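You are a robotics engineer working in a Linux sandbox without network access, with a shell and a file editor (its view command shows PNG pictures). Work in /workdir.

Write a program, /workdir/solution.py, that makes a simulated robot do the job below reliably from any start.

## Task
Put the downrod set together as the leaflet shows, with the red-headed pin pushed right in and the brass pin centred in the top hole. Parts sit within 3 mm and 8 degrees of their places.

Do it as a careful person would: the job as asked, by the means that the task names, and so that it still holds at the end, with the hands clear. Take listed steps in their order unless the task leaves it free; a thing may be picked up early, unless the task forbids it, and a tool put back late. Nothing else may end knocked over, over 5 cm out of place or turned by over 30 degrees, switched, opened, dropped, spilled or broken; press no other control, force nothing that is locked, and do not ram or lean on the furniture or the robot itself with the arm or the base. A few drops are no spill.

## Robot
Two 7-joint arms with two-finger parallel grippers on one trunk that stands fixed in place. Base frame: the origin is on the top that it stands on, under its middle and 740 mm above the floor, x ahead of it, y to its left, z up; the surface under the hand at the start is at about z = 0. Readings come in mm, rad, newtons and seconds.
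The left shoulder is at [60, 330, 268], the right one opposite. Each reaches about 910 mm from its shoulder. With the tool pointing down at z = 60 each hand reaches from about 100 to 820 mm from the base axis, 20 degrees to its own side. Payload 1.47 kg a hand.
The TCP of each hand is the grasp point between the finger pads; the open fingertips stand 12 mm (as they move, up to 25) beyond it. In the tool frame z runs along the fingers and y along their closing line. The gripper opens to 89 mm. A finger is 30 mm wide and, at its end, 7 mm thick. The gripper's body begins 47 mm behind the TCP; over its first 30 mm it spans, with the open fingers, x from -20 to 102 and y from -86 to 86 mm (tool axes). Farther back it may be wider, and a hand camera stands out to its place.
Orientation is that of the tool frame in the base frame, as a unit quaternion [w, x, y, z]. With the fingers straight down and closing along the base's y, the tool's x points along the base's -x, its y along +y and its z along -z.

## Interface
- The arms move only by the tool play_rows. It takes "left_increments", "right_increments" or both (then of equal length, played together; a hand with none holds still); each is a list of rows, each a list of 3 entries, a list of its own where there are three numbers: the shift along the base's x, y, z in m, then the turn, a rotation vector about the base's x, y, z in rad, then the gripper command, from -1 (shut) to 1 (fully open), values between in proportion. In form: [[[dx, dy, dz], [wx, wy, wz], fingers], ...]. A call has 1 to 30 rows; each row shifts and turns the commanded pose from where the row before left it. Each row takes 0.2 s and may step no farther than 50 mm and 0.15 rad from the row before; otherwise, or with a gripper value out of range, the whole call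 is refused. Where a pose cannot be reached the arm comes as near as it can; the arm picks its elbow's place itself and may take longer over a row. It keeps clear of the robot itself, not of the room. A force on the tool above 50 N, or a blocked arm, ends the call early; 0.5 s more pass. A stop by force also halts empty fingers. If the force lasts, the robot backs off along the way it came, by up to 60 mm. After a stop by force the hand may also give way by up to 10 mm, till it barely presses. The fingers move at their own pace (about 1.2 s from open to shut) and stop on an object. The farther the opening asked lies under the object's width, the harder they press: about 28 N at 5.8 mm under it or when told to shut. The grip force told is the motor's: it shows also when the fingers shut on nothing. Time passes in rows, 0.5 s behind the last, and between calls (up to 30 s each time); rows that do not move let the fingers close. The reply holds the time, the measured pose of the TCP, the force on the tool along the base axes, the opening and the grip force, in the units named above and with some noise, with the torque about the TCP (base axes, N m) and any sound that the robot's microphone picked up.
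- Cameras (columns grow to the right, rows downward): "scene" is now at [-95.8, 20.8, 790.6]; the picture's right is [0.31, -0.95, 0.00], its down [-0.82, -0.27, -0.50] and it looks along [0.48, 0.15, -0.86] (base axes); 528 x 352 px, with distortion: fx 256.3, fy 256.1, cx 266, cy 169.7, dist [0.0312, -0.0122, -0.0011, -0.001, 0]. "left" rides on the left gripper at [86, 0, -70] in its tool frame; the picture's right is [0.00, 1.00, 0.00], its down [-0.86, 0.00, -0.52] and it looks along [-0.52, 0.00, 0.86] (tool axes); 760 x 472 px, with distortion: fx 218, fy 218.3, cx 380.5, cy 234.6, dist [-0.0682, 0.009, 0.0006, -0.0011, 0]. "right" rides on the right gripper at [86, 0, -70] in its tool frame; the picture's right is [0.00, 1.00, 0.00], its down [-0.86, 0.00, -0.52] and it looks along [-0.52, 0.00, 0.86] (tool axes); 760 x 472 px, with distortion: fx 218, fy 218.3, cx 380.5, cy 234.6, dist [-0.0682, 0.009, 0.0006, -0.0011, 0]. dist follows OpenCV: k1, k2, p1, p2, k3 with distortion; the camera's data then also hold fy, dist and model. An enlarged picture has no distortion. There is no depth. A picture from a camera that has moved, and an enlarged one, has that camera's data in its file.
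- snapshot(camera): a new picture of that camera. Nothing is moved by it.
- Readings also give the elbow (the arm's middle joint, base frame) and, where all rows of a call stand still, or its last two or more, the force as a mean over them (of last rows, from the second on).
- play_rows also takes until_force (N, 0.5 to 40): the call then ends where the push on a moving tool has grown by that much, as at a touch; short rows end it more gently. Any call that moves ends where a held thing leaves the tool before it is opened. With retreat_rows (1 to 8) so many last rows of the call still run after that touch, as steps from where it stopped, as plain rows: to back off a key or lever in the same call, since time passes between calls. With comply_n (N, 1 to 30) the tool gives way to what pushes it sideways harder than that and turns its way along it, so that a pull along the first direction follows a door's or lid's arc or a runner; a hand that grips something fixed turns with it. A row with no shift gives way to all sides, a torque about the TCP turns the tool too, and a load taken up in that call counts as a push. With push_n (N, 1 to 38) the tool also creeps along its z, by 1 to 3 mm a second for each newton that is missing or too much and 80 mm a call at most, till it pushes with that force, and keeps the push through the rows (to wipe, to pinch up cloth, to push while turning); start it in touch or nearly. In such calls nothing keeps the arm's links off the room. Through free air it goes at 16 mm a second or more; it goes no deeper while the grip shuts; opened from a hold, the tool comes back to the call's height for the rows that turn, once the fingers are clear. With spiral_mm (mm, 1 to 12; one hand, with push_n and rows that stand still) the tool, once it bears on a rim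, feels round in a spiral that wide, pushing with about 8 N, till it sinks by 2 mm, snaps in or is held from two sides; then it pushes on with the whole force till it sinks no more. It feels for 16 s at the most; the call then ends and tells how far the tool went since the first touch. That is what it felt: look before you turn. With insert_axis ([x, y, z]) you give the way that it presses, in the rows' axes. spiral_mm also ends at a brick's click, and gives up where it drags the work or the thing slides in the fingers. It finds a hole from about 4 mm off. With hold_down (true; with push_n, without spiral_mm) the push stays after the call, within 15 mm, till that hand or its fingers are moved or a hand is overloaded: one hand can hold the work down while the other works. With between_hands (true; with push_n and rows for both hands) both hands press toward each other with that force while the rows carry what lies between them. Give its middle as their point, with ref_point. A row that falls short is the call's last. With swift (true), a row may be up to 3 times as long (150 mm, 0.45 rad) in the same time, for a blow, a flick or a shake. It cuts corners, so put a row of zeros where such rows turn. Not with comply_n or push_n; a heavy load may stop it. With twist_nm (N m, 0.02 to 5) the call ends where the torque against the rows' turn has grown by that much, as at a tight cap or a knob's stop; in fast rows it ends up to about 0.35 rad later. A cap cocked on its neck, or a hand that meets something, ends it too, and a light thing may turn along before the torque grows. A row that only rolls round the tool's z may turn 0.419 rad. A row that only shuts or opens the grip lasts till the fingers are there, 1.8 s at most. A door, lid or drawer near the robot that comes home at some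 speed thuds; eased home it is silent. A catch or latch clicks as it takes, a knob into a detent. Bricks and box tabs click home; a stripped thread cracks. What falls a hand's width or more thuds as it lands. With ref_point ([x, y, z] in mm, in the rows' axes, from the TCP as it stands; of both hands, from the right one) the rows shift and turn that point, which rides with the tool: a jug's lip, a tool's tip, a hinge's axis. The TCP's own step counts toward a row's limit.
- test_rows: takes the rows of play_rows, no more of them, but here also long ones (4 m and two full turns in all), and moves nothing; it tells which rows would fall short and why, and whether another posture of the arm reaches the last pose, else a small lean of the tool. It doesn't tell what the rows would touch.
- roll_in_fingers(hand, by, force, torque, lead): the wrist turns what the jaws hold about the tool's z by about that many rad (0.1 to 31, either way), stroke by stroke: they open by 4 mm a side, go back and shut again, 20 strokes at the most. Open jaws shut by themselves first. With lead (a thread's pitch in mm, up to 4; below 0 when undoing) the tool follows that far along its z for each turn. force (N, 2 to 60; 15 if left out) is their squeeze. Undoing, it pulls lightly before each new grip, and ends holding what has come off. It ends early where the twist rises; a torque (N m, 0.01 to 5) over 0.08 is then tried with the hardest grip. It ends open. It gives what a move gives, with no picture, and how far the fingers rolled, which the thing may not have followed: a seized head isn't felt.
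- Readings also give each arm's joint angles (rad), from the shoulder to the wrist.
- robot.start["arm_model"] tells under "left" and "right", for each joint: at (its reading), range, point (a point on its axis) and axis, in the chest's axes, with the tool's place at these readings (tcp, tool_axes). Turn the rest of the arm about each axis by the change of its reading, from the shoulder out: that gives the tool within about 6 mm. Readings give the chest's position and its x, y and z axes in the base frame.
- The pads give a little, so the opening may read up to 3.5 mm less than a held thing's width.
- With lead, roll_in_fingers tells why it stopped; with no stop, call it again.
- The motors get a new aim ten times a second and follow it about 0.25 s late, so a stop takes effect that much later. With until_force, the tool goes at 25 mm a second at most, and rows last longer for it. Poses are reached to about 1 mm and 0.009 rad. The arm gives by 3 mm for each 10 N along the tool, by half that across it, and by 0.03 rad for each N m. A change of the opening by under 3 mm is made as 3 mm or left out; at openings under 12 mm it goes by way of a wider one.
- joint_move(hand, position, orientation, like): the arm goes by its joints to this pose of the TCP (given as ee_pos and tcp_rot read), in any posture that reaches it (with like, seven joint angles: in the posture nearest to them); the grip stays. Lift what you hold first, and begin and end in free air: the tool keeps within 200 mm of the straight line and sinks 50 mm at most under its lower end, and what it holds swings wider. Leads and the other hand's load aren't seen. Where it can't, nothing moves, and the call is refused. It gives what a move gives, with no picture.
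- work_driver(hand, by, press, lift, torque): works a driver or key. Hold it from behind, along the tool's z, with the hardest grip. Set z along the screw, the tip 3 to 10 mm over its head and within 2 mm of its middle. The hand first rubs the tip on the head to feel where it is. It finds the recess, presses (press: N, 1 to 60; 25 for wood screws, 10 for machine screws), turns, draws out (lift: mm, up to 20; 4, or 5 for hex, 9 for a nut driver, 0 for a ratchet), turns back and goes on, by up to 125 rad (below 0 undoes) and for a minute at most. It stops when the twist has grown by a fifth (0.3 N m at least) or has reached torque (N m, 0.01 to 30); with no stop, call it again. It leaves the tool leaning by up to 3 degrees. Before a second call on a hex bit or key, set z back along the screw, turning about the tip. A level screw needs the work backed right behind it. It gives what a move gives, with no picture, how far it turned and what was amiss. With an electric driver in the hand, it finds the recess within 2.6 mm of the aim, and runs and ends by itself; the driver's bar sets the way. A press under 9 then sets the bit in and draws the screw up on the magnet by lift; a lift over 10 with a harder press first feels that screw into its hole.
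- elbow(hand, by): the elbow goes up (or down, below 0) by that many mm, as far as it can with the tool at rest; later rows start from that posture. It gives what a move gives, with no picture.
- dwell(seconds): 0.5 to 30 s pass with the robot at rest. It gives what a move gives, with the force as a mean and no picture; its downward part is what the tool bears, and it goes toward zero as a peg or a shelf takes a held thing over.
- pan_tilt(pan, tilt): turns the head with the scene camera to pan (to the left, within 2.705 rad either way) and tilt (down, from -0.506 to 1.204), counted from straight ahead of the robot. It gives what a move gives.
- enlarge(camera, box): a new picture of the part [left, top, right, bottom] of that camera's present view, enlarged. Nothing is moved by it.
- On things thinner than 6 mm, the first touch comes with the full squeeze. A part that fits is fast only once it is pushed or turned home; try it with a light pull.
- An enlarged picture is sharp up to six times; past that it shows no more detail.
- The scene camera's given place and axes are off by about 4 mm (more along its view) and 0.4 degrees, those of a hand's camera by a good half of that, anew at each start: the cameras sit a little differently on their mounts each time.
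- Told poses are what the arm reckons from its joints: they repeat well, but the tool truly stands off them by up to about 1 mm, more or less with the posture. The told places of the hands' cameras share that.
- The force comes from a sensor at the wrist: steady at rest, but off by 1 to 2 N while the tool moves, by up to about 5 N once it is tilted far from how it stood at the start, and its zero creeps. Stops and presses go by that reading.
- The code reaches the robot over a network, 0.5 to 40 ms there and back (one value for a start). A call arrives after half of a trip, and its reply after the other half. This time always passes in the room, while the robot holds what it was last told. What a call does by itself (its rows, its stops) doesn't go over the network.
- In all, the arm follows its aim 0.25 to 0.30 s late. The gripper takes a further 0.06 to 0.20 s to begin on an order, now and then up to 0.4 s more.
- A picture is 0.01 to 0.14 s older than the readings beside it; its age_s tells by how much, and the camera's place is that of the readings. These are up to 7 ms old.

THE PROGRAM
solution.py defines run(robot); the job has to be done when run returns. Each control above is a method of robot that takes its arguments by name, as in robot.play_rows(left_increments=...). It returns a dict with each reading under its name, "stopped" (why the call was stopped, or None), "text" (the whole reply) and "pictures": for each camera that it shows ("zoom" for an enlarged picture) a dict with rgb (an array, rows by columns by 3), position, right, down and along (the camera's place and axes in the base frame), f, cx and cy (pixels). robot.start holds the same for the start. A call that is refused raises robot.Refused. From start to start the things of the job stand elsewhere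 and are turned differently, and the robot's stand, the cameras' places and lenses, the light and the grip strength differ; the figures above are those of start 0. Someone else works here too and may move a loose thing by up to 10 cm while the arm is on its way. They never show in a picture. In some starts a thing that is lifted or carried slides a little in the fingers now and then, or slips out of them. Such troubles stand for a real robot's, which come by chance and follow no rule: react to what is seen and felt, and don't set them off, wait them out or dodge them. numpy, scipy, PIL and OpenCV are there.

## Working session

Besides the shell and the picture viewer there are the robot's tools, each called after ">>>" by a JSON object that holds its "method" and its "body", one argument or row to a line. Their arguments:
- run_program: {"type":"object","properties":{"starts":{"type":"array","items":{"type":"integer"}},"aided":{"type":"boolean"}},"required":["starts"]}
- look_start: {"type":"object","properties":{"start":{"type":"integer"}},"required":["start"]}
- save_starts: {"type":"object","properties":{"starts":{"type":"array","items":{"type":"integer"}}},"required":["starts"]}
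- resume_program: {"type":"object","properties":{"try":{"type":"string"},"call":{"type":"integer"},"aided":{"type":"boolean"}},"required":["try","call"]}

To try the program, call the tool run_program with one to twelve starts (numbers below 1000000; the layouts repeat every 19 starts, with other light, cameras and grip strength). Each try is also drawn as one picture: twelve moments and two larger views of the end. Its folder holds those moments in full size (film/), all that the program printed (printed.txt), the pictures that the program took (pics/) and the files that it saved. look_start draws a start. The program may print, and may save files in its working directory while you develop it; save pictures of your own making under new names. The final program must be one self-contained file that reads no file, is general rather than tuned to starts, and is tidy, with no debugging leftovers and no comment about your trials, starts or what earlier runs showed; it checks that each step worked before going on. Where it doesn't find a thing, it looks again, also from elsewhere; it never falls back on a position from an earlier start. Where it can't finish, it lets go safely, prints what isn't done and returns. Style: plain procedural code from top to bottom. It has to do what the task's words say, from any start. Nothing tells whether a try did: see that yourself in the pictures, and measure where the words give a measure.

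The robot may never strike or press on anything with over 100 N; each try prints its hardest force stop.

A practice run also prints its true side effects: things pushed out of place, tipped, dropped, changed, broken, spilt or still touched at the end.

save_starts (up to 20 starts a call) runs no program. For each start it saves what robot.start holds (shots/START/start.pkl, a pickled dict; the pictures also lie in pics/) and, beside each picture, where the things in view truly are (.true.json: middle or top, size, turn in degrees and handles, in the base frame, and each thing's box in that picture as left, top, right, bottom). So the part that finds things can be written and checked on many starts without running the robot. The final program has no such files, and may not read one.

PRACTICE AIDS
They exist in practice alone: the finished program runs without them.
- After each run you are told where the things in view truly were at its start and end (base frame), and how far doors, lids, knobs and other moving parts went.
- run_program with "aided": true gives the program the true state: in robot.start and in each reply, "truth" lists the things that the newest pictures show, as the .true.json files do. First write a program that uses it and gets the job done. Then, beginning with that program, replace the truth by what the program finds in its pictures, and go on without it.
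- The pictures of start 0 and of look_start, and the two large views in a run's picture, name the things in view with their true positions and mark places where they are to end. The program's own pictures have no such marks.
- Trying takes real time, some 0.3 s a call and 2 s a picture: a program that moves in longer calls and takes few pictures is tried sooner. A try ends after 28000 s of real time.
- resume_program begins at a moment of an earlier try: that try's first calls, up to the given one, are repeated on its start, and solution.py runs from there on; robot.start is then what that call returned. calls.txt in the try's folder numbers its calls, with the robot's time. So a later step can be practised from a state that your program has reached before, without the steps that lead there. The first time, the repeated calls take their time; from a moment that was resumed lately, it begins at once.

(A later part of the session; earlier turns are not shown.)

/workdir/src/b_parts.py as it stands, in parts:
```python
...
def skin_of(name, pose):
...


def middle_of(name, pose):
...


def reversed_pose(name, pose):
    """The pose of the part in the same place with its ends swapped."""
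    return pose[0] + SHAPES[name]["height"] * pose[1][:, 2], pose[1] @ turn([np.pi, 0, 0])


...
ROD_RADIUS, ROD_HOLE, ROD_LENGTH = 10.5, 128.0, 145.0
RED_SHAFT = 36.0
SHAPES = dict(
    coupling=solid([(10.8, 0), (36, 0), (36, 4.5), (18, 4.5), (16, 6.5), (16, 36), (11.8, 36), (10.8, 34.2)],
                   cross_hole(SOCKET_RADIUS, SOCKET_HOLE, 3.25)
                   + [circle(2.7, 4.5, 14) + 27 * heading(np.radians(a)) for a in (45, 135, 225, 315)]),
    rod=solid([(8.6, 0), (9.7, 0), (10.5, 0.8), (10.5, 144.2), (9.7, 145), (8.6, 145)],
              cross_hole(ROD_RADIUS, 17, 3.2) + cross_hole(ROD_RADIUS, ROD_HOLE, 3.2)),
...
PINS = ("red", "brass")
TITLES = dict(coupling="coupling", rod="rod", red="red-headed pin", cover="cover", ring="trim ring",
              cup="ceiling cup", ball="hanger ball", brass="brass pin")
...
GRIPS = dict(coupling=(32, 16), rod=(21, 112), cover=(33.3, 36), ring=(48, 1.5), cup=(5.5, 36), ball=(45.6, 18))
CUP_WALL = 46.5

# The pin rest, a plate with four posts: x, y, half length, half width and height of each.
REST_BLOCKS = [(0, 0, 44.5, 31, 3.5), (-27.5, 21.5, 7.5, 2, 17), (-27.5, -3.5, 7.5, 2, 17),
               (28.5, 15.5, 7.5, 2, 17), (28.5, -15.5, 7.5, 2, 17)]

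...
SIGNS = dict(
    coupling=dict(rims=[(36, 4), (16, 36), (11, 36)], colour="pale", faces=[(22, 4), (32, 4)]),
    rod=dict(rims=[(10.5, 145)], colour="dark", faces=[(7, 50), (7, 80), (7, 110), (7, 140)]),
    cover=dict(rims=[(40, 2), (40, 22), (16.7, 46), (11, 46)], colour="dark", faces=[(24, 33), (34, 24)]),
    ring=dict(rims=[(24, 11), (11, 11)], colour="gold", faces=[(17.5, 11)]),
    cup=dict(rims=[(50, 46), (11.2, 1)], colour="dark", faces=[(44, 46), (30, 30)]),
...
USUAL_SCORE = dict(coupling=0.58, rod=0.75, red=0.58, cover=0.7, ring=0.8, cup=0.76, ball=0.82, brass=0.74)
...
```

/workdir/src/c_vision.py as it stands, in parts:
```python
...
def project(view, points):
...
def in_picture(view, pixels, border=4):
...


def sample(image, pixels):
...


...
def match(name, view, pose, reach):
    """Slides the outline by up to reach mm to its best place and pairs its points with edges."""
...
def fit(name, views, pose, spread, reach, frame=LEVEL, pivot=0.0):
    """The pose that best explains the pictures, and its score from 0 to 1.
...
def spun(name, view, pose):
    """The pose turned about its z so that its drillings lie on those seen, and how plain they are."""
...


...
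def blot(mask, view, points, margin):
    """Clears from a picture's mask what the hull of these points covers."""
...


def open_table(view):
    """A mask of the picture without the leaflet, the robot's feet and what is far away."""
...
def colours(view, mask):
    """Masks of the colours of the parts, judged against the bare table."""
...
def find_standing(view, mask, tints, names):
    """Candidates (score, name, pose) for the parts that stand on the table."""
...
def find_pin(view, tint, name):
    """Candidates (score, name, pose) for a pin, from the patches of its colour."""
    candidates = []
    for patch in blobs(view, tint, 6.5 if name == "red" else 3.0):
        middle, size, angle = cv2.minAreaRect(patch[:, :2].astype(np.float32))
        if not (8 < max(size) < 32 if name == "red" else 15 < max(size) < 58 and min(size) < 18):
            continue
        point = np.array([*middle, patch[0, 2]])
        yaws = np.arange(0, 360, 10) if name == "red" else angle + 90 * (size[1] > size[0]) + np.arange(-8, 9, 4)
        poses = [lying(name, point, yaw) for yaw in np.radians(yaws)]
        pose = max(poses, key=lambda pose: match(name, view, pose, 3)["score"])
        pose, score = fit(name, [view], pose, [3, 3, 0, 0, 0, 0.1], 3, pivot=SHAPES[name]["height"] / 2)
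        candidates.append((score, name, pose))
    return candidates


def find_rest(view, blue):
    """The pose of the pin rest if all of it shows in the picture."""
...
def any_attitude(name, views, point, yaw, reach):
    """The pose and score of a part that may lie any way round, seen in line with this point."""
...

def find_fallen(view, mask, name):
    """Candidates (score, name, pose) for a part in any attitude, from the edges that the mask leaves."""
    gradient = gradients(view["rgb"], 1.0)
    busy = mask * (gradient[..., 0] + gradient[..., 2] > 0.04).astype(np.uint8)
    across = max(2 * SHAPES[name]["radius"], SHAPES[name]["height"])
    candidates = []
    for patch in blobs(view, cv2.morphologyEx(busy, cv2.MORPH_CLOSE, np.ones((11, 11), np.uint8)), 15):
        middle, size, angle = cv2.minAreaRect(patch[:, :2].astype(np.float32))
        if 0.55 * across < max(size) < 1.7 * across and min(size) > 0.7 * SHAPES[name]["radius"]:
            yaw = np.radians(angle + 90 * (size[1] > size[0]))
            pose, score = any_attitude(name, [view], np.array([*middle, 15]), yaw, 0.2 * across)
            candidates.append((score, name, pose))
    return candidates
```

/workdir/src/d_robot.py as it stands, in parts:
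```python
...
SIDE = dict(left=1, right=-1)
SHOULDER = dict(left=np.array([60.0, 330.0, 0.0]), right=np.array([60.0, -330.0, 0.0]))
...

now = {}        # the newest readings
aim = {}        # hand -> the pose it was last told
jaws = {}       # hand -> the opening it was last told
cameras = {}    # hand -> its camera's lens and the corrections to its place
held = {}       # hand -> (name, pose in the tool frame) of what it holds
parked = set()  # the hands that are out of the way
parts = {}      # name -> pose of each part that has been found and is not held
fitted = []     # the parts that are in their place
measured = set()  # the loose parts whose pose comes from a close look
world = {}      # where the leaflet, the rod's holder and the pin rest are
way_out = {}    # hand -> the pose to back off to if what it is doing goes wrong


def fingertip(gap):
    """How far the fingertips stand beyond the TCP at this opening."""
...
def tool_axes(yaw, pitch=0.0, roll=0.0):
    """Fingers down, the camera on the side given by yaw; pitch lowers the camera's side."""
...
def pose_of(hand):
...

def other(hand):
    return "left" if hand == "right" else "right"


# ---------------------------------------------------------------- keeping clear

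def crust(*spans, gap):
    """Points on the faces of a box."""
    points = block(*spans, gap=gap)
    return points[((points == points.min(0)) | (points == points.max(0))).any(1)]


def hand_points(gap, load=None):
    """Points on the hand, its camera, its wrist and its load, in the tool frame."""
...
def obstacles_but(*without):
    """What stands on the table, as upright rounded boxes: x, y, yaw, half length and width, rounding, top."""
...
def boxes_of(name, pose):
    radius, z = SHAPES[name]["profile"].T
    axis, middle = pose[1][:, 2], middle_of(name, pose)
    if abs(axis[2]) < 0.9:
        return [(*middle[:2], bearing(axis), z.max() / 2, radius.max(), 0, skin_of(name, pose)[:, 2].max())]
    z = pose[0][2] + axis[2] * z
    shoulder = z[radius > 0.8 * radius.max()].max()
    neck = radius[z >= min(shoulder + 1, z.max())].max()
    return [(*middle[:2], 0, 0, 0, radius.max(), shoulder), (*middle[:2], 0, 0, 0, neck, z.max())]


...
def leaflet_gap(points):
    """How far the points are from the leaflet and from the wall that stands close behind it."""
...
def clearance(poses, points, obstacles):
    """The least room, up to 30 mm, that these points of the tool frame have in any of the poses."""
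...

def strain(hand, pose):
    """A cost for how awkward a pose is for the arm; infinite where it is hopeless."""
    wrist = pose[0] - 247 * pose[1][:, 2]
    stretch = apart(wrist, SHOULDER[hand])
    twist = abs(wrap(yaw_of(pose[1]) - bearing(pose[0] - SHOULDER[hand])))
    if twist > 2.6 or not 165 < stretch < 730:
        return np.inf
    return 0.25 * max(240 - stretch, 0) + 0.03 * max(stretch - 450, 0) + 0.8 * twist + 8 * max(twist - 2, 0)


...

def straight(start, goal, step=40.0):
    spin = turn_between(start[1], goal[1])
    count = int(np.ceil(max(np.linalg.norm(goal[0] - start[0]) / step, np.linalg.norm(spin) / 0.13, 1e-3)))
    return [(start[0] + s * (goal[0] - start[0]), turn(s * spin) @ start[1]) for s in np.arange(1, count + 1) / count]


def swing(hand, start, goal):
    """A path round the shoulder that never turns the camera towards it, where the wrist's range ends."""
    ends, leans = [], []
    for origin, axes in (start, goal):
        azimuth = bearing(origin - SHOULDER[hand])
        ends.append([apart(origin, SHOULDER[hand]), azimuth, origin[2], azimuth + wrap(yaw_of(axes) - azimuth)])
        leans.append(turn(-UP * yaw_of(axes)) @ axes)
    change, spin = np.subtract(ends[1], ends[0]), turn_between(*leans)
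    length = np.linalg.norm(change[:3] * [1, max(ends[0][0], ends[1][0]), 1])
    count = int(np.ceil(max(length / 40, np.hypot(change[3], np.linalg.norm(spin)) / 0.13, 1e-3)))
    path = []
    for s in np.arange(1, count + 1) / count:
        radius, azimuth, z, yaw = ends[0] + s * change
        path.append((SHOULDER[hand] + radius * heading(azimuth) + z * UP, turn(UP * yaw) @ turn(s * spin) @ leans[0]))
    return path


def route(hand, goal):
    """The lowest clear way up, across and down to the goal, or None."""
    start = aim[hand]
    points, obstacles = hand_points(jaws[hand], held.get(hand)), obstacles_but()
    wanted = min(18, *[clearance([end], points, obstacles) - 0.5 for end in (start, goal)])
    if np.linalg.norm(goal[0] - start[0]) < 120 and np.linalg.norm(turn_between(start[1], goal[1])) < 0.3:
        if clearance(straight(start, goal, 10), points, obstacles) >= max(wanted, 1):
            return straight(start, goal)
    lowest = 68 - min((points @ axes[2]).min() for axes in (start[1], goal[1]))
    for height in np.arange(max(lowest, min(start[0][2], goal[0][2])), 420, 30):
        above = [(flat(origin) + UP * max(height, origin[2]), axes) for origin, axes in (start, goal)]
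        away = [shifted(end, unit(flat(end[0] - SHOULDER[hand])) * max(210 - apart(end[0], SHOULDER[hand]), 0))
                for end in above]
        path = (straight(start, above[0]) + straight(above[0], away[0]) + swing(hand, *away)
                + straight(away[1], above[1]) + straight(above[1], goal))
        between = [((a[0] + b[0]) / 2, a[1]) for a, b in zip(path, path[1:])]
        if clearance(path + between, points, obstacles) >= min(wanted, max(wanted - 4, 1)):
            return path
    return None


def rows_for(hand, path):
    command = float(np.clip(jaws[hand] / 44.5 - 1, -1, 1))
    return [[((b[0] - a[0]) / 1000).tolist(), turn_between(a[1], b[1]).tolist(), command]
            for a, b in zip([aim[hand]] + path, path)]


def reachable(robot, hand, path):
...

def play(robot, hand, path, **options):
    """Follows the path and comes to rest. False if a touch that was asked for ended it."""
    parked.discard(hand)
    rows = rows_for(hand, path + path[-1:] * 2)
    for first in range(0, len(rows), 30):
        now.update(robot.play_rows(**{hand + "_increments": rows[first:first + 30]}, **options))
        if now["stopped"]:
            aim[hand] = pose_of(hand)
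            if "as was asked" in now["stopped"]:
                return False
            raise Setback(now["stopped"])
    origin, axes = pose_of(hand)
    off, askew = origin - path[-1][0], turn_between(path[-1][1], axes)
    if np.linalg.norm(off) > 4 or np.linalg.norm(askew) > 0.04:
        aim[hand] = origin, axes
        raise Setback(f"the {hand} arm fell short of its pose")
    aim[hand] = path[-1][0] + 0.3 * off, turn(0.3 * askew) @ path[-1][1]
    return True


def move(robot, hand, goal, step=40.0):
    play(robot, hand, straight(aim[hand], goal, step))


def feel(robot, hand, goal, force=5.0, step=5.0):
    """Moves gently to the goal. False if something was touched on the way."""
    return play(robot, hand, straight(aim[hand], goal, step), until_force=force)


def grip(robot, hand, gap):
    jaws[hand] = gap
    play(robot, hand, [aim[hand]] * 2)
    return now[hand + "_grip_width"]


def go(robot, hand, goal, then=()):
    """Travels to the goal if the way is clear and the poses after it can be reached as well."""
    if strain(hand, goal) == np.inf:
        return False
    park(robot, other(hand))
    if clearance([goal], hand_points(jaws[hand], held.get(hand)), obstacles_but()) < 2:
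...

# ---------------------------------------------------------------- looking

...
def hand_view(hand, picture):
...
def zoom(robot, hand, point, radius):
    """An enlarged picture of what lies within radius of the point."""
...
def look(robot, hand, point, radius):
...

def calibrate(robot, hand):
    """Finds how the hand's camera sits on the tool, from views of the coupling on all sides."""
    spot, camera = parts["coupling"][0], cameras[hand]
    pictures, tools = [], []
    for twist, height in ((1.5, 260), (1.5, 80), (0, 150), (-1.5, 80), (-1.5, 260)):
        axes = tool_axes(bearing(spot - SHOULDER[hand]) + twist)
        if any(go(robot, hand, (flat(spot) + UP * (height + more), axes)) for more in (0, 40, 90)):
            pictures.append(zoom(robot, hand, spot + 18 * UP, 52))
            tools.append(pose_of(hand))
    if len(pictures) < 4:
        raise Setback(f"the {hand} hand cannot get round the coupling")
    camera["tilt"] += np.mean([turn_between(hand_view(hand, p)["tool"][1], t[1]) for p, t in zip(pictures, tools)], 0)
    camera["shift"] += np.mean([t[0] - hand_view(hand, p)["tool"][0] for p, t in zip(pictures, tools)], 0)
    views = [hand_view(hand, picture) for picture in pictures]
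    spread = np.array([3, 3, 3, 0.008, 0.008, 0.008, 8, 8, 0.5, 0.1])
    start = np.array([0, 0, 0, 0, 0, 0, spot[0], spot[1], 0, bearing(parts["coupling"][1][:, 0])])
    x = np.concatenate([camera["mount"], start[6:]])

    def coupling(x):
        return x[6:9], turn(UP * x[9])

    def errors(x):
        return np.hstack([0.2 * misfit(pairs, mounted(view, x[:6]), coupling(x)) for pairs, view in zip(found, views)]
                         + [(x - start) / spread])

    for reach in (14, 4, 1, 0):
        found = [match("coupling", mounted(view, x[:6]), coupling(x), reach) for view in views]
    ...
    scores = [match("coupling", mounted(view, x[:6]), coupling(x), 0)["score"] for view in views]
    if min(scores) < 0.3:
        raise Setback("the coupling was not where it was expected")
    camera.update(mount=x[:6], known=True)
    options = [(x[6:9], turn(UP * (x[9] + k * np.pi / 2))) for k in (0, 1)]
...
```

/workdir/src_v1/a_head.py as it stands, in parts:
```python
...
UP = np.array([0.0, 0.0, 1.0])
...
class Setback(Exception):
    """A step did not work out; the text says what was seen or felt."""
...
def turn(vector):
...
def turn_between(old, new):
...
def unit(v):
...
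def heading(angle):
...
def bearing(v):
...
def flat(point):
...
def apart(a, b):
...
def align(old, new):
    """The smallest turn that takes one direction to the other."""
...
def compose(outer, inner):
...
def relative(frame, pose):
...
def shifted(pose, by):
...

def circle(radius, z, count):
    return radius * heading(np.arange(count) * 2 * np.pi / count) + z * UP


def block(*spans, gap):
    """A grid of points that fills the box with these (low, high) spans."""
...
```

```bash
cd /workdir && sed -n 104,116p runs/018_start5/log.txt | cut -c1-190; grep -n "cal \|STEP" runs/018_start5/log.txt | head -8; echo; sed -n 24,36p runs/018_start4/log.txt | cut -c1-190; grep -n "^ *2[56][0-9]\.\|26[0-9]\.[0-9] s" runs/018_start5/calls.txt | head -5; sed -n 1,3p runs/018_start5/calls.txt | cut -c1-200; grep -n test_rows runs/018_start5/calls.txt | cut -c1-150 | sed -n 28,40p
```

```text
 236.5   fit red pin_offset<check_pin # [31] 0.34 at [252.86  94.27  20.8 ] d [0.9  1.13 2.37] rot [ 0.03 -2.73 -0.  ] yaw 0.5
 236.5 == STEP cover
 247.2 l park<go 40 [232.  575.3 340.5] yaw 169 lean 0 F [0.4, -0.2, -0.2] w 20.1 q [-1.5 -0.7  0.4  2.3  0.2  1.5  1.7]  
 257.1 r go<approach 37 [193.5 114.4 204.7] yaw 75 lean 0 F [0.1, 0.2, -0.2] w 52.5 q [ 0.8  0.   0.5  2.1 -0.   1.  -0. ]  
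 257.1   scan # 32 {'ring': [173.0, 16.0], 'ball': [352.0, 176.0], 'cover': [136.0, 131.0]} (array([289.53, -24.95]), -1)
 259.6 r go<pick 3 [135.7 129.7 104.2] yaw 75 lean 0 F [0.1, 0.1, -0.1] w 52.5 q [ 0.9  0.2  0.6  2.2 -0.1  0.8  0.2]  
 259.6   fit cover measure<pick # [33] 0.55 at [136.35 129.91  -0.04] d [ 0.17 -0.62 -0.04] rot [0. 0. 0.] yaw 0.0
 259.6   take cover {'cost': 0.0, 'room': 30.0, 'direct': 1.0}
 261.1 r move<take 1 [135.8 129.7 104.3] yaw 75 lean 0 F [0.0, 0.1, -0.1] w 52.5 q [ 0.9  0.2  0.6  2.2 -0.1  0.8  0.2]  
 263.8 r feel<take 9 [136.4 130.   59.6] yaw 75 lean 0 F [-0.1, 0.4, -0.1] w 52.5 q [ 0.9  0.3  0.5  2.2 -0.2  0.6  0.3]  
 266.2 r grip<take 2 [136.3 130.   59.6] yaw 75 lean 0 F [-0.2, 0.5, 0.2] w 34.0 q [ 0.9  0.3  0.5  2.2 -0.2  0.6  0.3]  
 267.8 r move<take 3 [135.9 129.8 105.1] yaw 75 lean 0 F [0.2, 0.3, -0.8] w 34.0 q [ 0.8  0.2  0.6  2.2 -0.1  0.8  0.2]  
 267.8   unreachable right [258.23  93.22 105.64] yaw -1 lean 0
7:  23.9 == STEP coupling
33:  80.2   cal left [-3.18  1.37  1.98  3.19 -3.02 -1.55] [259.01  93.5    0.05] 0.49774857617798596
40: 117.3   cal right [ 2.37 -2.42 -4.61  5.21  5.19  0.72] [259.66  93.71  -0.06] 0.2943946840988413
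41: 117.3 == STEP rod
70: 166.0 == STEP red
105: 236.5 == STEP cover
127: 267.8 == STEP cover
145: 278.8 == STEP cover

  55.9 l move<put_down 1 [218.7 140.3  51.9] yaw -68 lean 0 F [-0.1, 0.0, -2.0] w 31.4 q [ 0.4 -0.5  0.7  3.   0.5  0.6 -0.7]  
  58.1 l feel<put_down 6 [219.  140.3  40.4] yaw -68 lean 0 F [-0.5, 0.1, -2.0] w 31.4 q [ 0.3 -0.4  0.7  3.   0.5  0.5 -0.7]  
  59.9 l grip<let_go 2 [219.3 139.9  40.4] yaw -68 lean 0 F [-0.8, 0.1, 0.6] w 41.1 q [ 0.3 -0.4  0.7  3.   0.5  0.5 -0.7]  
  61.2 l move<put_down 2 [219.2 140.1 100.4] yaw -68 lean 0 F [-0.5, 0.1, 0.6] w 41.1 q [ 0.4 -0.7  0.6  3.   0.5  0.8 -0.7]  
  65.8 l go<calibrate 18 [220.5 140.5 259.5] yaw 36 lean 0 F [-0.5, -0.1, 0.6] w 41.1 q [-0.1 -1.1  0.6  2.6  0.6  1.6  0.9]  
  68.7 l go<calibrate 9 [220.1 140.3  80.3] yaw 36 lean 0 F [-0.1, -0.3, 0.5] w 41.1 q [-0.1 -0.9  1.1  2.9  1.   1.1  0.8]  
  72.9 l go<calibrate 16 [220.8 139.9 151. ] yaw -50 lean 0 F [-0.2, -0.4, 0.4] w 41.1 q [ 0.2 -0.9  0.7  2.9  0.6  1.1 -0.5]  
  77.2 l go<calibrate 16 [220.2 140.4  80.9] yaw -136 lean 0 F [-0.1, -0.4, 0.1] w 41.1 q [ 0.5 -0.6  0.5  3.   0.4  0.7 -1.8]  
  80.0 l go<calibrate 9 [220.1 140.1 260.1] yaw -136 lean 0 F [-0.2, -0.2, 0.3] w 41.1 q [ 0.4 -0.9  0.3  2.6  0.2  1.4 -1.8]  
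  80.0   cal left [-2.19  1.1  -1.55 -1.18  4.   -0.74] [218.54 141.01  -0.04] 0.4219481062447318
  91.8 l park<go 45 [232.2 575.8 342. ] yaw 170 lean 0 F [-0.6, -0.1, 0.4] w 20.0 q [-1.5 -0.7  0.4  2.2  0.2  1.5  1.7]  
  91.8   unreachable right [218.54 141.01 260.  ] yaw 157 lean 0
 103.0 r go<calibrate 48 [218.6 140.6 300.6] yaw 157 lean 0 F [0.2, 0.1, -0.2] w 20.4 q [ 1.2  0.1  0.   1.8 -0.   1.3 -1.5]  
139:139 261.1 s play_rows
140:140 263.8 s play_rows
141:141 266.2 s play_rows
142:142 267.8 s play_rows
143:143 267.9 s test_rows
1 2.4 s play_rows
2 4.3 s play_rows
3 6.5 s play_rows
143:143 267.9 s test_rows
144:144 268.0 s test_rows
145:145 268.0 s test_rows
146:146 268.1 s test_rows
147:147 268.1 s test_rows
148:148 268.2 s test_rows
149:149 268.2 s test_rows
150:150 268.2 s test_rows
151:151 268.3 s test_rows
152:152 268.4 s test_rows
153:153 268.5 s test_rows
154:154 268.6 s test_rows
155:155 268.6 s test_rows
```

```bash
cd /workdir && cat > solution.py <<'E'
import numpy as np
def run(robot):
    print({k:robot.start[k] for k in robot.start if 'elbow' in k or 'joint' in k or 'ee_pos' in k})
    for name,rows in dict(up=[[[0,0,0.04],[0,0,0],-1]]*3, out=[[[0.04,-0.01,0],[0,0,0],-1]]*3+[[[0,0,0.04],[0,0,0],-1]]*3).items():
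        r=robot.test_rows(right_increments=rows); print(name,r['text'][:700]); print({k:v for k,v in r.items() if k not in('text','pictures')})
E
```

```text
(no output)
```

>>> {"method": "resume_program", "body": {
  "try": "018_start5",
  "call": 142
}}

```text
start 5: the program ran to its end; ended at 268 s after 2 calls; force stops 0; side effects: dr bell is still touched; picture: runs/020_start5/film.png
truly, at the start (base frame, mm): motor coupling middle [230.0, 341.0, 18.0], turned 80.0 degrees; short downrod middle [370.0, 355.0, 73.0], turned -60.0 degrees; red-headed pin middle [233.0, -134.0, 5.0], turned -26.0 degrees; coupling cover middle [136.0, 130.0, 23.0], turned 108.0 degrees; trim ring middle [173.0, 16.0, 6.0], turned 174.0 degrees; ceiling cup middle [343.0, -154.0, 23.0], turned -1.0 degrees; hanger ball middle [351.0, 176.0, 15.0], turned 52.0 degrees; brass pin middle [271.0, -46.0, 6.0], turned -100.0 degrees; downrod leaflet middle [597.0, 38.0, 133.0], turned -84.0 degrees
truly, at the end (base frame, mm): motor coupling middle [259.0, 94.0, 18.0], turned 0.0 degrees; short downrod middle [258.0, 94.0, 78.0], turned 0.0 degrees; red-headed pin middle [264.0, 94.0, 22.0], turned 1.0 degrees; coupling cover middle [136.0, 130.0, 69.0], turned 108.0 degrees; trim ring middle [173.0, 16.0, 6.0], turned 174.0 degrees; ceiling cup middle [343.0, -154.0, 23.0], turned -1.0 degrees; hanger ball middle [351.0, 176.0, 15.0], turned 52.0 degrees; brass pin middle [271.0, -46.0, 6.0], turned -100.0 degrees
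{'left_ee_pos': [231.8, 575.1, 340.5], 'left_joint angles': [-1.506, -0.665, 0.374, 2.251, 0.23, 1.527, 1.737], 'left_elbow': [70.2, 186.9, 529.0], 'right_ee_pos': [136.1, 129.8, 105.1], 'right_joint angles': [0.846, 0.192, 0.569, 2.225, -0.148, 0.759, 0.204], 'right_elbow': [104.8, -236.8, 547.0], "right joints allow a turn about the tool's z of": [2.967, -3.84]}
up right hand would fall short: row 1, 2, 3 (row 1: the arm would meet the other arm; short by 6.0 mm and 0.0 rad; no clear posture reaches the last pose from here; it does with the tool turned by [0.07, 0.244, 0.0] rad about the base axes)
{'stopped': None, 'right hand would fall short': 'row 1, 2, 3 (row 1: the arm would meet the other arm; short by 6.0 mm and 0.0 rad; no clear posture reaches the last pose from here; it does with the tool turned by [0.07, 0.244, 0.0] rad about the base axes)'}
out every row is in reach
{'stopped': None, 'every row is in reach': ''}
```

```bash
cd /workdir && grep -h "fit .* check_seat" runs/01[678]_*/log.txt | awk '{print $3,$7,$0}' | sed -E 's/^([a-z]+) ([0-9.]+) .* at (\[[^]]*\]).*rot (\[[^]]*\]).*/\1 \2 \3 \4/' | sort | cut -c1-80; echo; grep -h "measure_load" runs/01[678]_*/log.txt | awk '{print $3,$7}' | sort | awk '{a[$1]=a[$1]" "$2} END{for(k in a)print k,a[k]}' | cut -c1-220; echo; grep -c "move<lower" runs/018_*/log.txt; grep -h "measure_load" runs/01[678]_*/log.txt | sed -E 's/.*fit ([a-z]+) .* d \[([^]]*)\] rot \[([^]]*)\].*/\1 \2 \3/' | awk '{m=sqrt($2*$2+$3*$3+$4*$4); r=sqrt($5*$5+$6*$6+$7*$7); if(m>2||r>3) print}'
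```

```text
ball 0.59 [ 183.49 -109.91   66.31] [ 0.04 -2.12  0.  ]
ball 0.62 [ 180.56 -118.94   65.87] [-0.06 -1.94  0.  ]
ball 0.62 [241.4  126.69  65.82] [ 0.47 -0.62  0.  ]
ball 0.64 [258.58  93.1   66.21] [ 0.18 -1.94  0.  ]
cover 0.53 [ 181.25 -110.67    5.11] [0.28 0.75 0.  ]
cover 0.56 [ 206.83 -110.89    5.53] [0.06 0.62 0.  ]
cover 0.56 [203.74 -90.72   5.78] [-0.04  0.73  0.  ]
cover 0.59 [ 179.24 -118.72    5.71] [0.01 0.7  0.  ]
cover 0.59 [257.9   93.04   5.93] [0.08 0.89 0.  ]
cover 0.62 [241.85 126.66   5.85] [0.06 0.76 0.  ]
cup 0.80 [ 181.06 -110.12   62.7 ] [0.02 0.17 0.  ]
cup 0.81 [242.29 126.01  62.9 ] [0.13 0.22 0.  ]
cup 0.82 [ 179.72 -117.78   62.51] [0.08 0.2  0.  ]
cup 0.82 [259.06  93.27  62.8 ] [0.14 0.31 0.  ]
cup 0.84 [ 206.94 -110.     62.91] [-0.07  0.1   0.  ]
ring 0.71 [ 181.77 -109.59   52.38] [0.1  0.57 0.  ]
ring 0.71 [ 207.1  -110.67   52.38] [-0.09  0.39  0.  ]
ring 0.73 [ 180.11 -118.93   51.98] [0.   0.57 0.  ]
ring 0.73 [242.12 127.36  52.53] [0.2  0.56 0.  ]
ring 0.74 [257.97  93.41  52.82] [0.23 0.69 0.  ]

rod  0.71 0.72 0.73 0.76 0.76 0.76 0.78 0.79 0.79 0.79 0.82 0.82
ball  0.61 0.62 0.67 0.73
red  0.56 0.56 0.57 0.58 0.61 0.61 0.62 0.63 0.63 0.63 0.63 0.65 0.65 0.65 0.66 0.66 0.67 0.69 0.69 0.69 0.70 0.70 0.71 0.72 0.72
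ring  0.73 0.77 0.78 0.78 0.79 0.81
cup  0.66 0.67 0.68 0.70 0.70
coupling  0.45 0.59 0.59 0.62 0.65 0.67 0.69 0.70 0.71 0.72
cover  0.60 0.61 0.63 0.64 0.65 0.66 0.68
brass  0.70 0.71 0.72 0.72 0.73 0.73 0.76 0.76 0.77 0.79 0.80 0.84 0.84 0.87

runs/018_start1/log.txt:0
runs/018_start2/log.txt:5
runs/018_start3/log.txt:3
runs/018_start4/log.txt:5
runs/018_start5/log.txt:5
runs/018_start6/log.txt:5
cover 2.6  0.14 4.25 -0.01 -0.08 -0.  
coupling 0.46 1.19 2.3  -0.53 -1.64 -0.  
rod  1.07 -0.31  2.24 -0.03  0.68  2.26
ball  1.7   0.2  -1.14  0.1   1.37 -0.  
red -0.72  0.31  2.49 -0.   -0.17 -0.38
ball  1.37 -0.16 -1.67 0.11 1.08 0.  
```

```bash
cd /workdir && python3 - <<'E'
import re
p='src/d_robot.py'; s=open(p).read()
def rep(a,b):
    global s
    assert s.count(a)==1,(s.count(a),a); s=s.replace(a,b)
rep('''now = {}        # the newest readings
aim = {}        # hand -> the pose it was last told
jaws = {}       # hand -> the opening it was last told
cameras = {}    # hand -> its camera's lens and the corrections to its place
held = {}       # hand -> (name, pose in the tool frame) of what it holds
parked = set()  # the hands that are out of the way
parts = {}      # name -> pose of each part that has been found and is not held
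fitted = []     # the parts that are in their place
measured = set()  # the loose parts whose pose comes from a close look
world = {}      # where the leaflet, the rod's holder and the pin rest are
way_out = {}    # hand -> the pose to back off to if what it is doing goes wrong
''','''now = {}          # the newest readings
aim = {}          # hand -> the pose it was last told
jaws = {}         # hand -> the opening it was last told
cameras = {}      # hand -> its camera's lens and the corrections to its place
held = {}         # hand -> (name, pose in the tool frame) of what it holds
way_out = {}      # hand -> the pose to back off to when its work at close quarters is over
parked = set()    # the hands that are out of the way
parts = {}        # name -> pose of each part that has been found and is not held
measured = set()  # the parts whose pose comes from a close look
lost = {}         # name -> where a part was last, which may now lie any way round
fitted = []       # the parts that are in their place
world = {}        # where the leaflet, the rod's holder and the pin rest are
''')
rep('''def other(hand):
    return "left" if hand == "right" else "right"
''','''def other(hand):
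    return "left" if hand == "right" else "right"


def forget(name):
    """Notes that a part is not where it was thought to be."""
    lost[name] = middle_of(name, parts.pop(name))
    measured.discard(name)
    if name in fitted:
        fitted.remove(name)
''')
rep('''    radius, z = SHAPES[name]["profile"].T
    axis, middle = pose[1][:, 2], middle_of(name, pose)
    if abs(axis[2]) < 0.9:
        return [(*middle[:2], bearing(axis), z.max() / 2, radius.max(), 0, skin_of(name, pose)[:, 2].max())]
    z = pose[0][2] + axis[2] * z
''','''    axis = pose[1][:, 2]
    if abs(axis[2]) < 0.98:
        frame = turn(UP * bearing(axis))
        points = skin_of(name, pose) @ frame
        low, high = points.min(0), points.max(0)
        return [(*(frame @ (low + high) / 2)[:2], bearing(axis), *(high - low)[:2] / 2, 0, high[2])]
    radius, z = SHAPES[name]["profile"].T
    middle, z = middle_of(name, pose), pose[0][2] + axis[2] * z
''')
rep('''def strain(hand, pose):''','''def room_for(hand, poses, *without):
    """The clearance of the hand as it is now, with its load, from all but the named parts."""
    return clearance(poses, hand_points(gap_of(hand), held.get(hand)), obstacles_but(*without))


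def strain(hand, pose):''')
rep('''def other(hand):''','''def gap_of(hand):
    """The opening that the fingers have or are on their way to."""
    return now[hand + "_grip_width"] if hand in held else jaws[hand]


def other(hand):''')
i=s.index('def route(hand, goal):'); j=s.index('def rows_for(')
s=s[:i]+'''def route(hand, goal):
    """The lowest clear way up, across and down to the goal, or None."""
    start = aim[hand]
    points, obstacles = hand_points(gap_of(hand), held.get(hand)), obstacles_but()
    at_ends = min(18, clearance([start, goal], points, obstacles) - 0.5)
    if np.linalg.norm(goal[0] - start[0]) < 120 and np.linalg.norm(turn_between(start[1], goal[1])) < 0.3:
        if clearance(straight(start, goal, 10), points, obstacles) >= max(at_ends, 1):
            return straight(start, goal)
    lowest = 62 - min((points @ axes[2]).min() for axes in (start[1], goal[1]))
    for across, height in itertools.product((14, at_ends), np.arange(max(lowest, min(start[0][2], goal[0][2])), 420, 25)):
        above = [(flat(origin) + UP * max(height, origin[2]), axes) for origin, axes in (start, goal)]
        away = [shifted(end, unit(flat(end[0] - SHOULDER[hand])) * max(210 - apart(end[0], SHOULDER[hand]), 0))
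                for end in above]
        up, down = straight(start, above[0]), straight(above[1], goal)
        over = straight(above[0], away[0]) + swing(hand, *away) + straight(away[1], above[1])
        between = [((a[0] + b[0]) / 2, a[1]) for a, b in zip(over, over[1:])]
        if (clearance(over + between, points, obstacles) >= across
                and clearance(up + down, points, obstacles) >= min(at_ends, max(at_ends - 4, 1))):
            return up + over + down
    return None


'''+s[j:]
i=s.index('def play(robot'); j=s.index('# ---------------------------------------------------------------- looking')
s=s[:i]+'''def play(robot, hand, path, **options):
    """Follows the path and comes to rest. False if a touch that was asked for ended it."""
    parked.discard(hand)
    rows = rows_for(hand, path + path[-1:] * 2)
    for first in range(0, len(rows), 30):
        width = now[hand + "_grip_width"]
        now.update(robot.play_rows(**{hand + "_increments": rows[first:first + 30]}, **options))
        stop = now["stopped"] or ""
        if hand in held and ("left the tool" in stop or now[hand + "_grip_width"] < width - 3):
            name, seat = held.pop(hand)
            aim[hand], jaws[hand] = pose_of(hand), width + 12
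            lost[name] = middle_of(name, compose(aim[hand], seat))
            raise Setback(f"the {TITLES[name]} slipped out of the fingers")
        if stop:
            aim[hand] = pose_of(hand)
            if "as was asked" in stop:
                return False
            raise Setback(stop)
    origin, axes = pose_of(hand)
    off, askew = origin - path[-1][0], turn_between(path[-1][1], axes)
    if np.linalg.norm(off) > 4 or np.linalg.norm(askew) > 0.04:
        aim[hand] = origin, axes
        raise Setback(f"the {hand} arm fell short of its pose")
    aim[hand] = path[-1][0] + 0.3 * off, turn(0.3 * askew) @ path[-1][1]
    return True


def move(robot, hand, goal, step=STEP):
    play(robot, hand, straight(aim[hand], goal, step))


def feel(robot, hand, goal, force=5.0, step=5.0):
    """Moves gently to the goal. False if something was touched on the way."""
    return play(robot, hand, straight(aim[hand], goal, step), until_force=force)


def grip(robot, hand, gap):
    jaws[hand] = gap
    play(robot, hand, [aim[hand]] * 2)
    return now[hand + "_grip_width"]


def back_off(robot, hand):
    move(robot, hand, way_out.pop(hand), step=15)


def travel(robot, hand, path):
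    """Follows a long path and raises the elbow again, which drifts down on the way."""
    play(robot, hand, path)
    if abs(np.sin(now[hand + "_joint angles"][2])) > 0.35:
        now.update(robot.elbow(hand=hand, by=300))


def go(robot, hand, goal, then=()):
    """Travels to the goal if the way is clear and the poses after it can be reached as well."""
    if strain(hand, goal) == np.inf or room_for(hand, [goal]) < 2:
        return False
    park(robot, other(hand))
    path = route(hand, goal)
    if not path or not reachable(robot, hand, path + list(then)):
        return False
    travel(robot, hand, path)
    return True


def unwind(robot, hand):
    """Brings an empty arm whose shoulder has turned over back to its plain posture."""
    if np.cos(now[hand + "_joint angles"][2]) > 0 or hand in held:
        return
    for azimuth in SIDE[hand] * np.array([-0.85, -0.3, 0.4]):
        goal = SHOULDER[hand] + 440 * heading(azimuth) + 380 * UP, tool_axes(azimuth)
        path = room_for(hand, [goal]) >= 30 and route(hand, goal)
        if path and reachable(robot, hand, path):
            travel(robot, hand, path)
            q = now[hand + "_joint angles"]
            like = [float(-SIDE[hand] * azimuth), float(q[1] * np.cos(q[2])), 0.0, q[3], 0.0, q[5], q[6]]
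            now.update(robot.joint_move(hand=hand, position=now[hand + "_ee_pos"], orientation=now[hand + "_tcp_rot"],
                                        like=like))
            aim[hand] = pose_of(hand)
            return


def park(robot, hand):
    """Takes the hand as far to its own side as the wall allows."""
    if hand in parked:
        return
    if hand not in held:
        jaws[hand] = 20.0
    unwind(robot, hand)
    for azimuth, radius in ((35, 380), (55, 300), (35, 280), (15, 250), (0, 220), (-15, 215), (-30, 215), (-45, 215)):
        azimuth = SIDE[hand] * np.radians(azimuth)
        goal = SHOULDER[hand] + radius * heading(azimuth) + 340 * UP, tool_axes(azimuth + SIDE[hand] * 2.0)
        path = room_for(hand, [goal]) > 5 and route(hand, goal)
        if path:
            travel(robot, hand, path)
            break
    parked.add(hand)


'''+s[j:]
rep('def straight(start, goal, step=40.0):','STEP = 30.0\n\n\ndef straight(start, goal, step=STEP):')
rep('max(length / 40,','max(length / STEP,')
i=s.index('def calibrate('); j=s.index('    camera["tilt"] +=')
s=s[:i]+'''def calibrate(robot, hand):
    """Finds how the hand's camera sits on the tool, from views of the coupling on all sides that it can reach."""
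    spot, camera = parts["coupling"][0], cameras[hand]
    pictures, tools = [], []
    for side, height in ((1, 260), (1, 80), (0, 150), (-1, 80), (-1, 260)):
        options = [(flat(spot) + UP * (height + more), tool_axes(bearing(spot - SHOULDER[hand]) + side * twist))
                   for twist in (1.5, 1.1, 0.7) for more in (0, 40, 90)]
        if any(go(robot, hand, pose) for pose in options[:9 if side else 3]):
            pictures.append(zoom(robot, hand, spot + 18 * UP, 52))
            tools.append(pose_of(hand))
    if len(pictures) < 4:
        return
'''+s[j:]
rep('''    if min(scores) < 0.3:
        raise''','''    if min(scores) < 0.3:
        forget("coupling")
        raise''')
open(p,'w').write(s)

p='src/b_parts.py'; s=open(p).read()
rep('''CUP_WALL = 46.5
''','''CUP_WALL = 46.5

# For a part that has fallen over: its width where it is widest, and how far along its z that is.
WAISTS = dict(coupling=(72, 2.5), rod=(21, 110), cover=(80, 11), ring=(48, 5.5), ball=(45.6, 24))
''')
rep('''def reversed_pose(''','''def upright(pose):
    return pose[1][2, 2] > 0.98


def reversed_pose(''')
open(p,'w').write(s)

p='src/a_head.py'; s=open(p).read()
rep('''def circle(''','''def unlike(a, b):
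    """How far two poses are from each other, a turn counting as it moves a point 60 mm out."""
    return np.linalg.norm(a[0] - b[0]) + 60 * np.linalg.norm(turn_between(a[1], b[1]))


def circle(''')
open(p,'w').write(s)

p='src/c_vision.py'; s=open(p).read()
rep('def find_fallen(view, mask, name):','def find_fallen(view, mask, tint, name):')
rep('''            candidates.append((score, name, pose))
    return candidates''' if False else '''            pose, score = any_attitude(name, [view], np.array([*middle, 15]), yaw, 0.2 * across)
            candidates.append((score, name, pose))''','''            pose, score = any_attitude(name, [view], np.array([*middle, 15]), yaw, 0.2 * across)
            coloured = sample(cv2.dilate(tint, np.ones((5, 5), np.uint8)), project(view, skin_of(name, pose))).mean()
            candidates.append((score * min(coloured / 0.7, 1), name, pose))''')
open(p,'w').write(s)
E
cat > src/e_handling.py <<'E'

def scan(robot, hand):
    """Notes where the loose things in a wide picture are."""
    view = hand_view(hand, robot.enlarge(camera=hand, box=[180, 25, 580, 273])["pictures"]["zoom"])
    mask = open_table(view)
    tints = colours(view, mask)
    loose = [name for name in TITLES if name not in view["screens"]]
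    seen = {}

    def shift(name, pose):
        return apart(middle_of(name, pose), middle_of(name, parts[name]))

    def plausible(name, pose):
        """A part is not where another is, and has only left its place if that can be seen to be empty."""
        for rival, place in seen.items():
            both = SHAPES[rival]["radius"] + SHAPES[name]["radius"]
            if rival not in PINS and apart(middle_of(name, pose), middle_of(rival, place)) < both - 16:
                return False
        return name not in parts or shift(name, pose) < 14 or (
            shift(name, pose) < 130 and in_picture(view, project(view, middle_of(name, parts[name])), 40))

    def accept(candidates):
        for score, name, pose in sorted(candidates, key=lambda found: -found[0] / USUAL_SCORE[found[1]]):
            if score > 0.78 * USUAL_SCORE[name] and name not in seen and plausible(name, pose):
                seen[name] = pose

    candidates = find_standing(view, mask, tints, [name for name in loose if name in SIGNS])
    mask[cv2.dilate(tints["blue"], np.ones((11, 11), np.uint8)) > 0] = 0
    for name in set(parts) - set(lost):
        blot(mask, view, skin_of(name, parts[name]), 4)
    for name in loose:
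        if name in lost and name in SIGNS:
            candidates += find_fallen(view, mask, tints[SIGNS[name]["colour"]], name)
    accept(candidates)
    for name, pose in seen.items():
        blot(tints["red"], view, skin_of(name, pose), 2)
        blot(tints["gold"], view, skin_of(name, pose), 2)
    accept([found for name, tint in zip(PINS, ("red", "gold")) if name in loose
            for found in find_pin(view, tints[tint], name)])
    for name, pose in seen.items():
        if name not in measured or shift(name, pose) > 14:
            parts[name] = pose
            measured.discard(name)
    if "rod" in parts and "holder" not in world:
        world["holder"] = parts["rod"][0]
    rest = find_rest(view, tints["blue"])
    if rest and (cameras[hand]["known"] or "rest" not in world):
        world["rest"] = rest


def reluctance(hand):
    """A cost for changing to a hand, high if its camera could not be checked."""
    return 4 * (hand in parked) + 60 * (cameras[other(hand)]["known"] and not cameras[hand]["known"])


def hands_for(point):
    """The hands that may work at the point, the likelier first; one that holds something has to go on."""
    return list(held) or sorted(SIDE, key=lambda hand: apart(point, SHOULDER[hand]) + 50 * reluctance(hand))


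def search(robot, names):
    """Looks over the table from one place after another until the named things are found."""
    places = [(*lost[name][:2], 260, twist) for name in names if name in lost for twist in (0, 1.5, -1.5)]
    places += [(350, y, 380, 0) for y in (0, 280, -280)]
    places += [(x, y, 260, twist) for twist in (0, 1.5) for x in (250, 430) for y in (-120, 120, -400, 400)]
    for x, y, z, twist in places:
        if all(name in parts or name in world for name in names):
            return
        place = np.array([x, y, z], float)
        for hand, back, more in itertools.product(hands_for(place), (0, 70), (0, 1.0, -1.0)):
            outward = unit(flat(place - SHOULDER[hand]))
            push = max(230 - apart(place, SHOULDER[hand]), -back)
            if go(robot, hand, (place + push * outward, tool_axes(twist + more))):
                scan(robot, hand)
                break
    missing = [TITLES[name] for name in names if name in TITLES and name not in parts]
    if missing:
        lost.update({name: np.array([350.0, 0.0, 0.0]) for name in names if name not in {*parts, *lost, "rest"}})
        raise Setback("cannot find the " + ", the ".join(missing))


def sighting(robot, hand, name, margin):
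    pose, shape = parts[name], SHAPES[name]
    if name == "rod" and upright(pose):
        return look(robot, hand, pose[0] + ROD_HOLE * pose[1][:, 2], 22 + margin)
    return look(robot, hand, middle_of(name, pose), max(shape["radius"], shape["height"] / 2) + margin)


def measure(name, views):
    """Refines a loose part's pose from close views. If it is not there, forgets it and returns False."""
    pose, height = parts[name], SHAPES[name]["height"]
    if name in PINS:
        pose, score = fit(name, views, pose, [6, 6, 3 * len(views), 0.15, 0.15, 0], 12, frame=pose[1], pivot=height / 2)
    elif name in lost and not (name == "rod" and upright(pose)):
        pose, score = any_attitude(name, views, middle_of(name, pose), bearing(pose[1][:, 2]), 12)
        if name in ("rod", "ring") and pose[1][2, 2] < 0:
            pose = reversed_pose(name, pose)
    if name not in PINS and upright(pose):
        standing = pose[0], turn(UP * bearing(pose[1][:, 0]))
        pose, score = fit(name, views[-1:], standing, [8, 8, 2 if name == "rod" else 0.5, 0, 0, 0], 12)
        if SHAPES[name]["holes"]:
            pose, _ = spun(name, views[-1], pose)
            pose, score = fit(name, views[-1:], pose, [2, 2, 0.5, 0, 0, 0.05], 1)
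    if min(score, match(name, views[-1], pose, 0)["score"]) < 0.62 * USUAL_SCORE[name]:
        forget(name)
        return False
    parts[name] = pose
    measured.add(name)
    return True


# ---------------------------------------------------------------- picking up and putting down

def standing_grasps(name):
    origin, axes = parts[name]
    width, tips = GRIPS[name]
    yaws = np.radians(np.arange(0, 360, 15))
    if name == "rod":
        yaws = bearing(axes[:, 0]) + np.radians([0, 15, -15, 30, -30, 180, 165, 195, 150, 210])
    for yaw, pitch in itertools.product(yaws, (0, 0.2, 0.35, 0.5, -0.3)):
        tool = tool_axes(yaw, pitch)
        edge = 0 if name in ("cup", "rod") else 8 * np.sign(pitch)
        contact = origin + UP * (tips + (16 - abs(edge)) * abs(np.sin(pitch)))
        for side in (CUP_WALL, -CUP_WALL) if name == "cup" else (0,):
            yield dict(pose=(contact - tool @ [edge, side, fingertip(width)], tool), width=width, gap=width + 19,
                       cost=(60 if name in ("cup", "rod") else 25) * abs(pitch), direct=True)


def pin_grasps(name):
    """A direct grasp holds one end only, with the rest of the pin standing out under the camera."""
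    origin, axes = parts[name]
    if name == "red":
        holds = [(44, 10, -1, True), (44, -10, 1, False), (7, 10, 1, False), (7, -10, -1, False), (18, 0, 1, False)]
    else:
        holds = [(37.5, 11.5, -1, True), (4.5, 11.5, 1, True), (37.5, -11, 1, False), (4.5, -11, -1, False),
                 (21, 0, 1, False), (21, 0, -1, False)]
    leans = [(0, 0), (0, 0.2), (0, -0.2), (0.3, 0), (-0.3, 0), (0.3, 0.15), (0.3, -0.15)]
    for (along, edge, toward, direct), (pitch, roll) in itertools.product(holds, leans):
        width = 13 if name == "red" and along > RED_SHAFT else 6
        slope = -np.arcsin(toward * axes[2, 2]) + (0.11 * toward if name == "red" else 0)
        tool = tool_axes(bearing(toward * axes[:, 2]), slope + pitch, roll)
        contact = origin + along * axes[:, 2]
        floor = REST_BLOCKS[0][4] if contact[2] > width / 2 + 2.5 and near_rest(contact) else 0
        corners = block((-16 - edge, 16 - edge), (-width / 2 - 13, width / 2 + 13), (0, 0), gap=99)
        depth = min(5, contact[2] - floor - 0.7 + (corners @ tool[2]).min())
        direct = direct and pitch <= 0
        yield dict(pose=(contact - tool @ [edge, 0, fingertip(width) - depth], tool), width=width, gap=width + 12,
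                   cost=np.inf if depth < 1.1 else 30 * np.hypot(pitch, roll) + 35 * (not direct), direct=direct)


def near_rest(point):
    return "rest" in world and apart(point, world["rest"][0]) < 75


def fallen_grasps(name):
    """Grasps across the widest section, leaning so that the hand can then turn the part towards upright."""
    if name not in WAISTS:
        raise Setback(f"the {TITLES[name]} lies so that the fingers cannot take it")
    width, along = WAISTS[name]
    for origin, axes in [parts[name]] + [reversed_pose(name, parts[name])] * (name in ("rod", "ring")):
        axis = axes[:, 2]
        contact = origin + along * axis
        yaws = np.arange(12) * np.pi / 6 if axis[2] < -0.98 else bearing(axis) + np.array([0, np.pi])
        for yaw, pitch in itertools.product(yaws, (0.6, 0.45, 0.3, 0, -0.3, -0.6, -0.9)):
            tool = tool_axes(yaw, pitch)
            slant = np.arctan2(axis @ tool[:, 0], -axis @ tool[:, 2])
            depth = min(9, (contact[2] - 1 - 16 * abs(np.sin(pitch))) / np.cos(pitch))
            yield dict(pose=(contact - tool[:, 2] * (fingertip(width) - depth), tool), width=width,
                       gap=min(width + 22, 88.5), direct=False,
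                       cost=np.inf if depth < 2 else 40 * max(slant - 1, -slant - 0.6, 0) + 15 * abs(pitch))


def grasps(name):
    """The ways to take hold of a part, each with its pose, the pose above it, its room and its cost."""
    kind = pin_grasps if name in PINS else standing_grasps if upright(parts[name]) else fallen_grasps
    options, obstacles = list(kind(name)), obstacles_but(name)
    top = skin_of(name, parts[name])[:, 2].max()
    for grasp in options:
        pose = grasp["pose"]
        grasp["above"] = shifted(pose, UP * max(top + 55 - pose[0][2], 45))
        grasp["room"] = -np.inf
        if grasp["cost"] < np.inf and min(strain(hand, pose) for hand in SIDE) < np.inf:
            shut = hand_points(grasp["width"])
            points = np.vstack([hand_points(grasp["gap"]), shut[shut[:, 2] > 0]])
            grasp["room"] = clearance([shifted(pose, UP * z) for z in (0, 12, 30, 60)], points, obstacles)
        grasp["cost"] += 0.8 * max(16 - grasp["room"], 0) + 60 * (grasp["room"] < 0.5)
    return options


def first_reached(robot, options):
    """Goes to the goal of the cheapest option that can be reached, and returns that option or None.

    An option is a dict with the hand, its goal, the poses that are to follow (then) and a cost."""
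    failed = []
    for option in sorted(options, key=lambda option: option["cost"]):
        hand, last = option["hand"], option["then"][-1]
        if option["cost"] == np.inf or len(failed) > 60:
            break
        if any(hand == tried and unlike(last, pose) < 8 for tried, pose in failed):
            continue
        jaws[hand] = option.get("gap", jaws[hand])
        if go(robot, hand, option["goal"], option["then"]):
            return option
        failed.append((hand, last))
    return None


def approach(robot, name, aside):
    """Takes a hand over the best grasp that it can reach, or high up to one side of it."""
    options = []
    for grasp, hand in itertools.product(grasps(name), SIDE):
        goal, cost = grasp["above"], grasp["cost"] + strain(hand, grasp["pose"]) + reluctance(hand)
        if aside and cost < np.inf:
            sides = [shifted(goal, 100 * UP + side * flat(goal[1][:, 1])) for side in (60, -60)]
            goal = min(sides, key=lambda pose: strain(hand, pose) - min(leaflet_gap(pose[0][None] + 200 * UP)[0], 150))
        elif hand not in parked:
            cost += 0.02 * unlike(goal, aim[hand])
        options.append(dict(hand=hand, goal=goal, then=[grasp["above"], grasp["pose"]], gap=grasp["gap"], cost=cost,
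                            grasp=grasp))
    option = first_reached(robot, options)
    if option is None:
        raise Setback(f"no hand can reach the {TITLES[name]}")
    return option["hand"], option["grasp"]


def pick(robot, name):
    """Takes hold of a loose part and lifts it. Returns the hand and whether the part can be fitted from it."""
    for hand in SIDE:
        unwind(robot, hand)
    for _ in range(8):
        search(robot, [name])
        expected = middle_of(name, parts[name])
        hand, _ = approach(robot, name, aside=True)
        scan(robot, hand)
        if apart(middle_of(name, parts[name]), expected) > 25:
            continue
        views = [sighting(robot, hand, name, 18)]
        if not measure(name, views):
            continue
        hand, planned = approach(robot, name, aside=False)
        if not measure(name, views + [sighting(robot, hand, name, 15)]):
            continue
        grasp = min(grasps(name), key=lambda grasp: unlike(grasp["pose"], planned["pose"]))
        if unlike(grasp["pose"], planned["pose"]) > 20 or grasp["cost"] > planned["cost"] + 10:
            continue
        if grasp["room"] < 0.5:
            make_room(robot, name, grasp["pose"][0])
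            continue
        take(robot, hand, name, grasp)
        return hand, grasp["direct"] and reluctance(hand) == 0
    raise Setback(f"could not get to the {TITLES[name]}")


def take(robot, hand, name, grasp):
    move(robot, hand, grasp["above"])
    way_out[hand] = grasp["above"]
    measured.discard(name)
    if not feel(robot, hand, grasp["pose"], force=6) and aim[hand][0][2] > grasp["pose"][0][2] + 1.5:
        raise Setback(f"the fingers touched something above the {TITLES[name]}")
    width = grip(robot, hand, 0.0)
    if not -3.5 < width - grasp["width"] < 3 or width < 1.5:
        jaws[hand] = grasp["gap"]
        raise Setback(f"the fingers closed to {width:.0f} mm, not on the {TITLES[name]}")
    origin, axes = relative(pose_of(hand), parts.pop(name))
    either_way = dict(brass=axes[0, 2], rod=origin[2] * -axes[2, 2] < -ROD_LENGTH / 2 or 0)
    if name != "cup":
        origin, axes = origin * [1, 0, 1], align(axes[:, 2], unit(axes[:, 2] * [1, 0, 1])) @ axes
    held[hand] = name, (origin, axes)
    lost.pop(name, None)
    way_out[hand] = shifted(aim[hand], 45 * UP)
    back_off(robot, hand)
E
```

```text
(no output)
```

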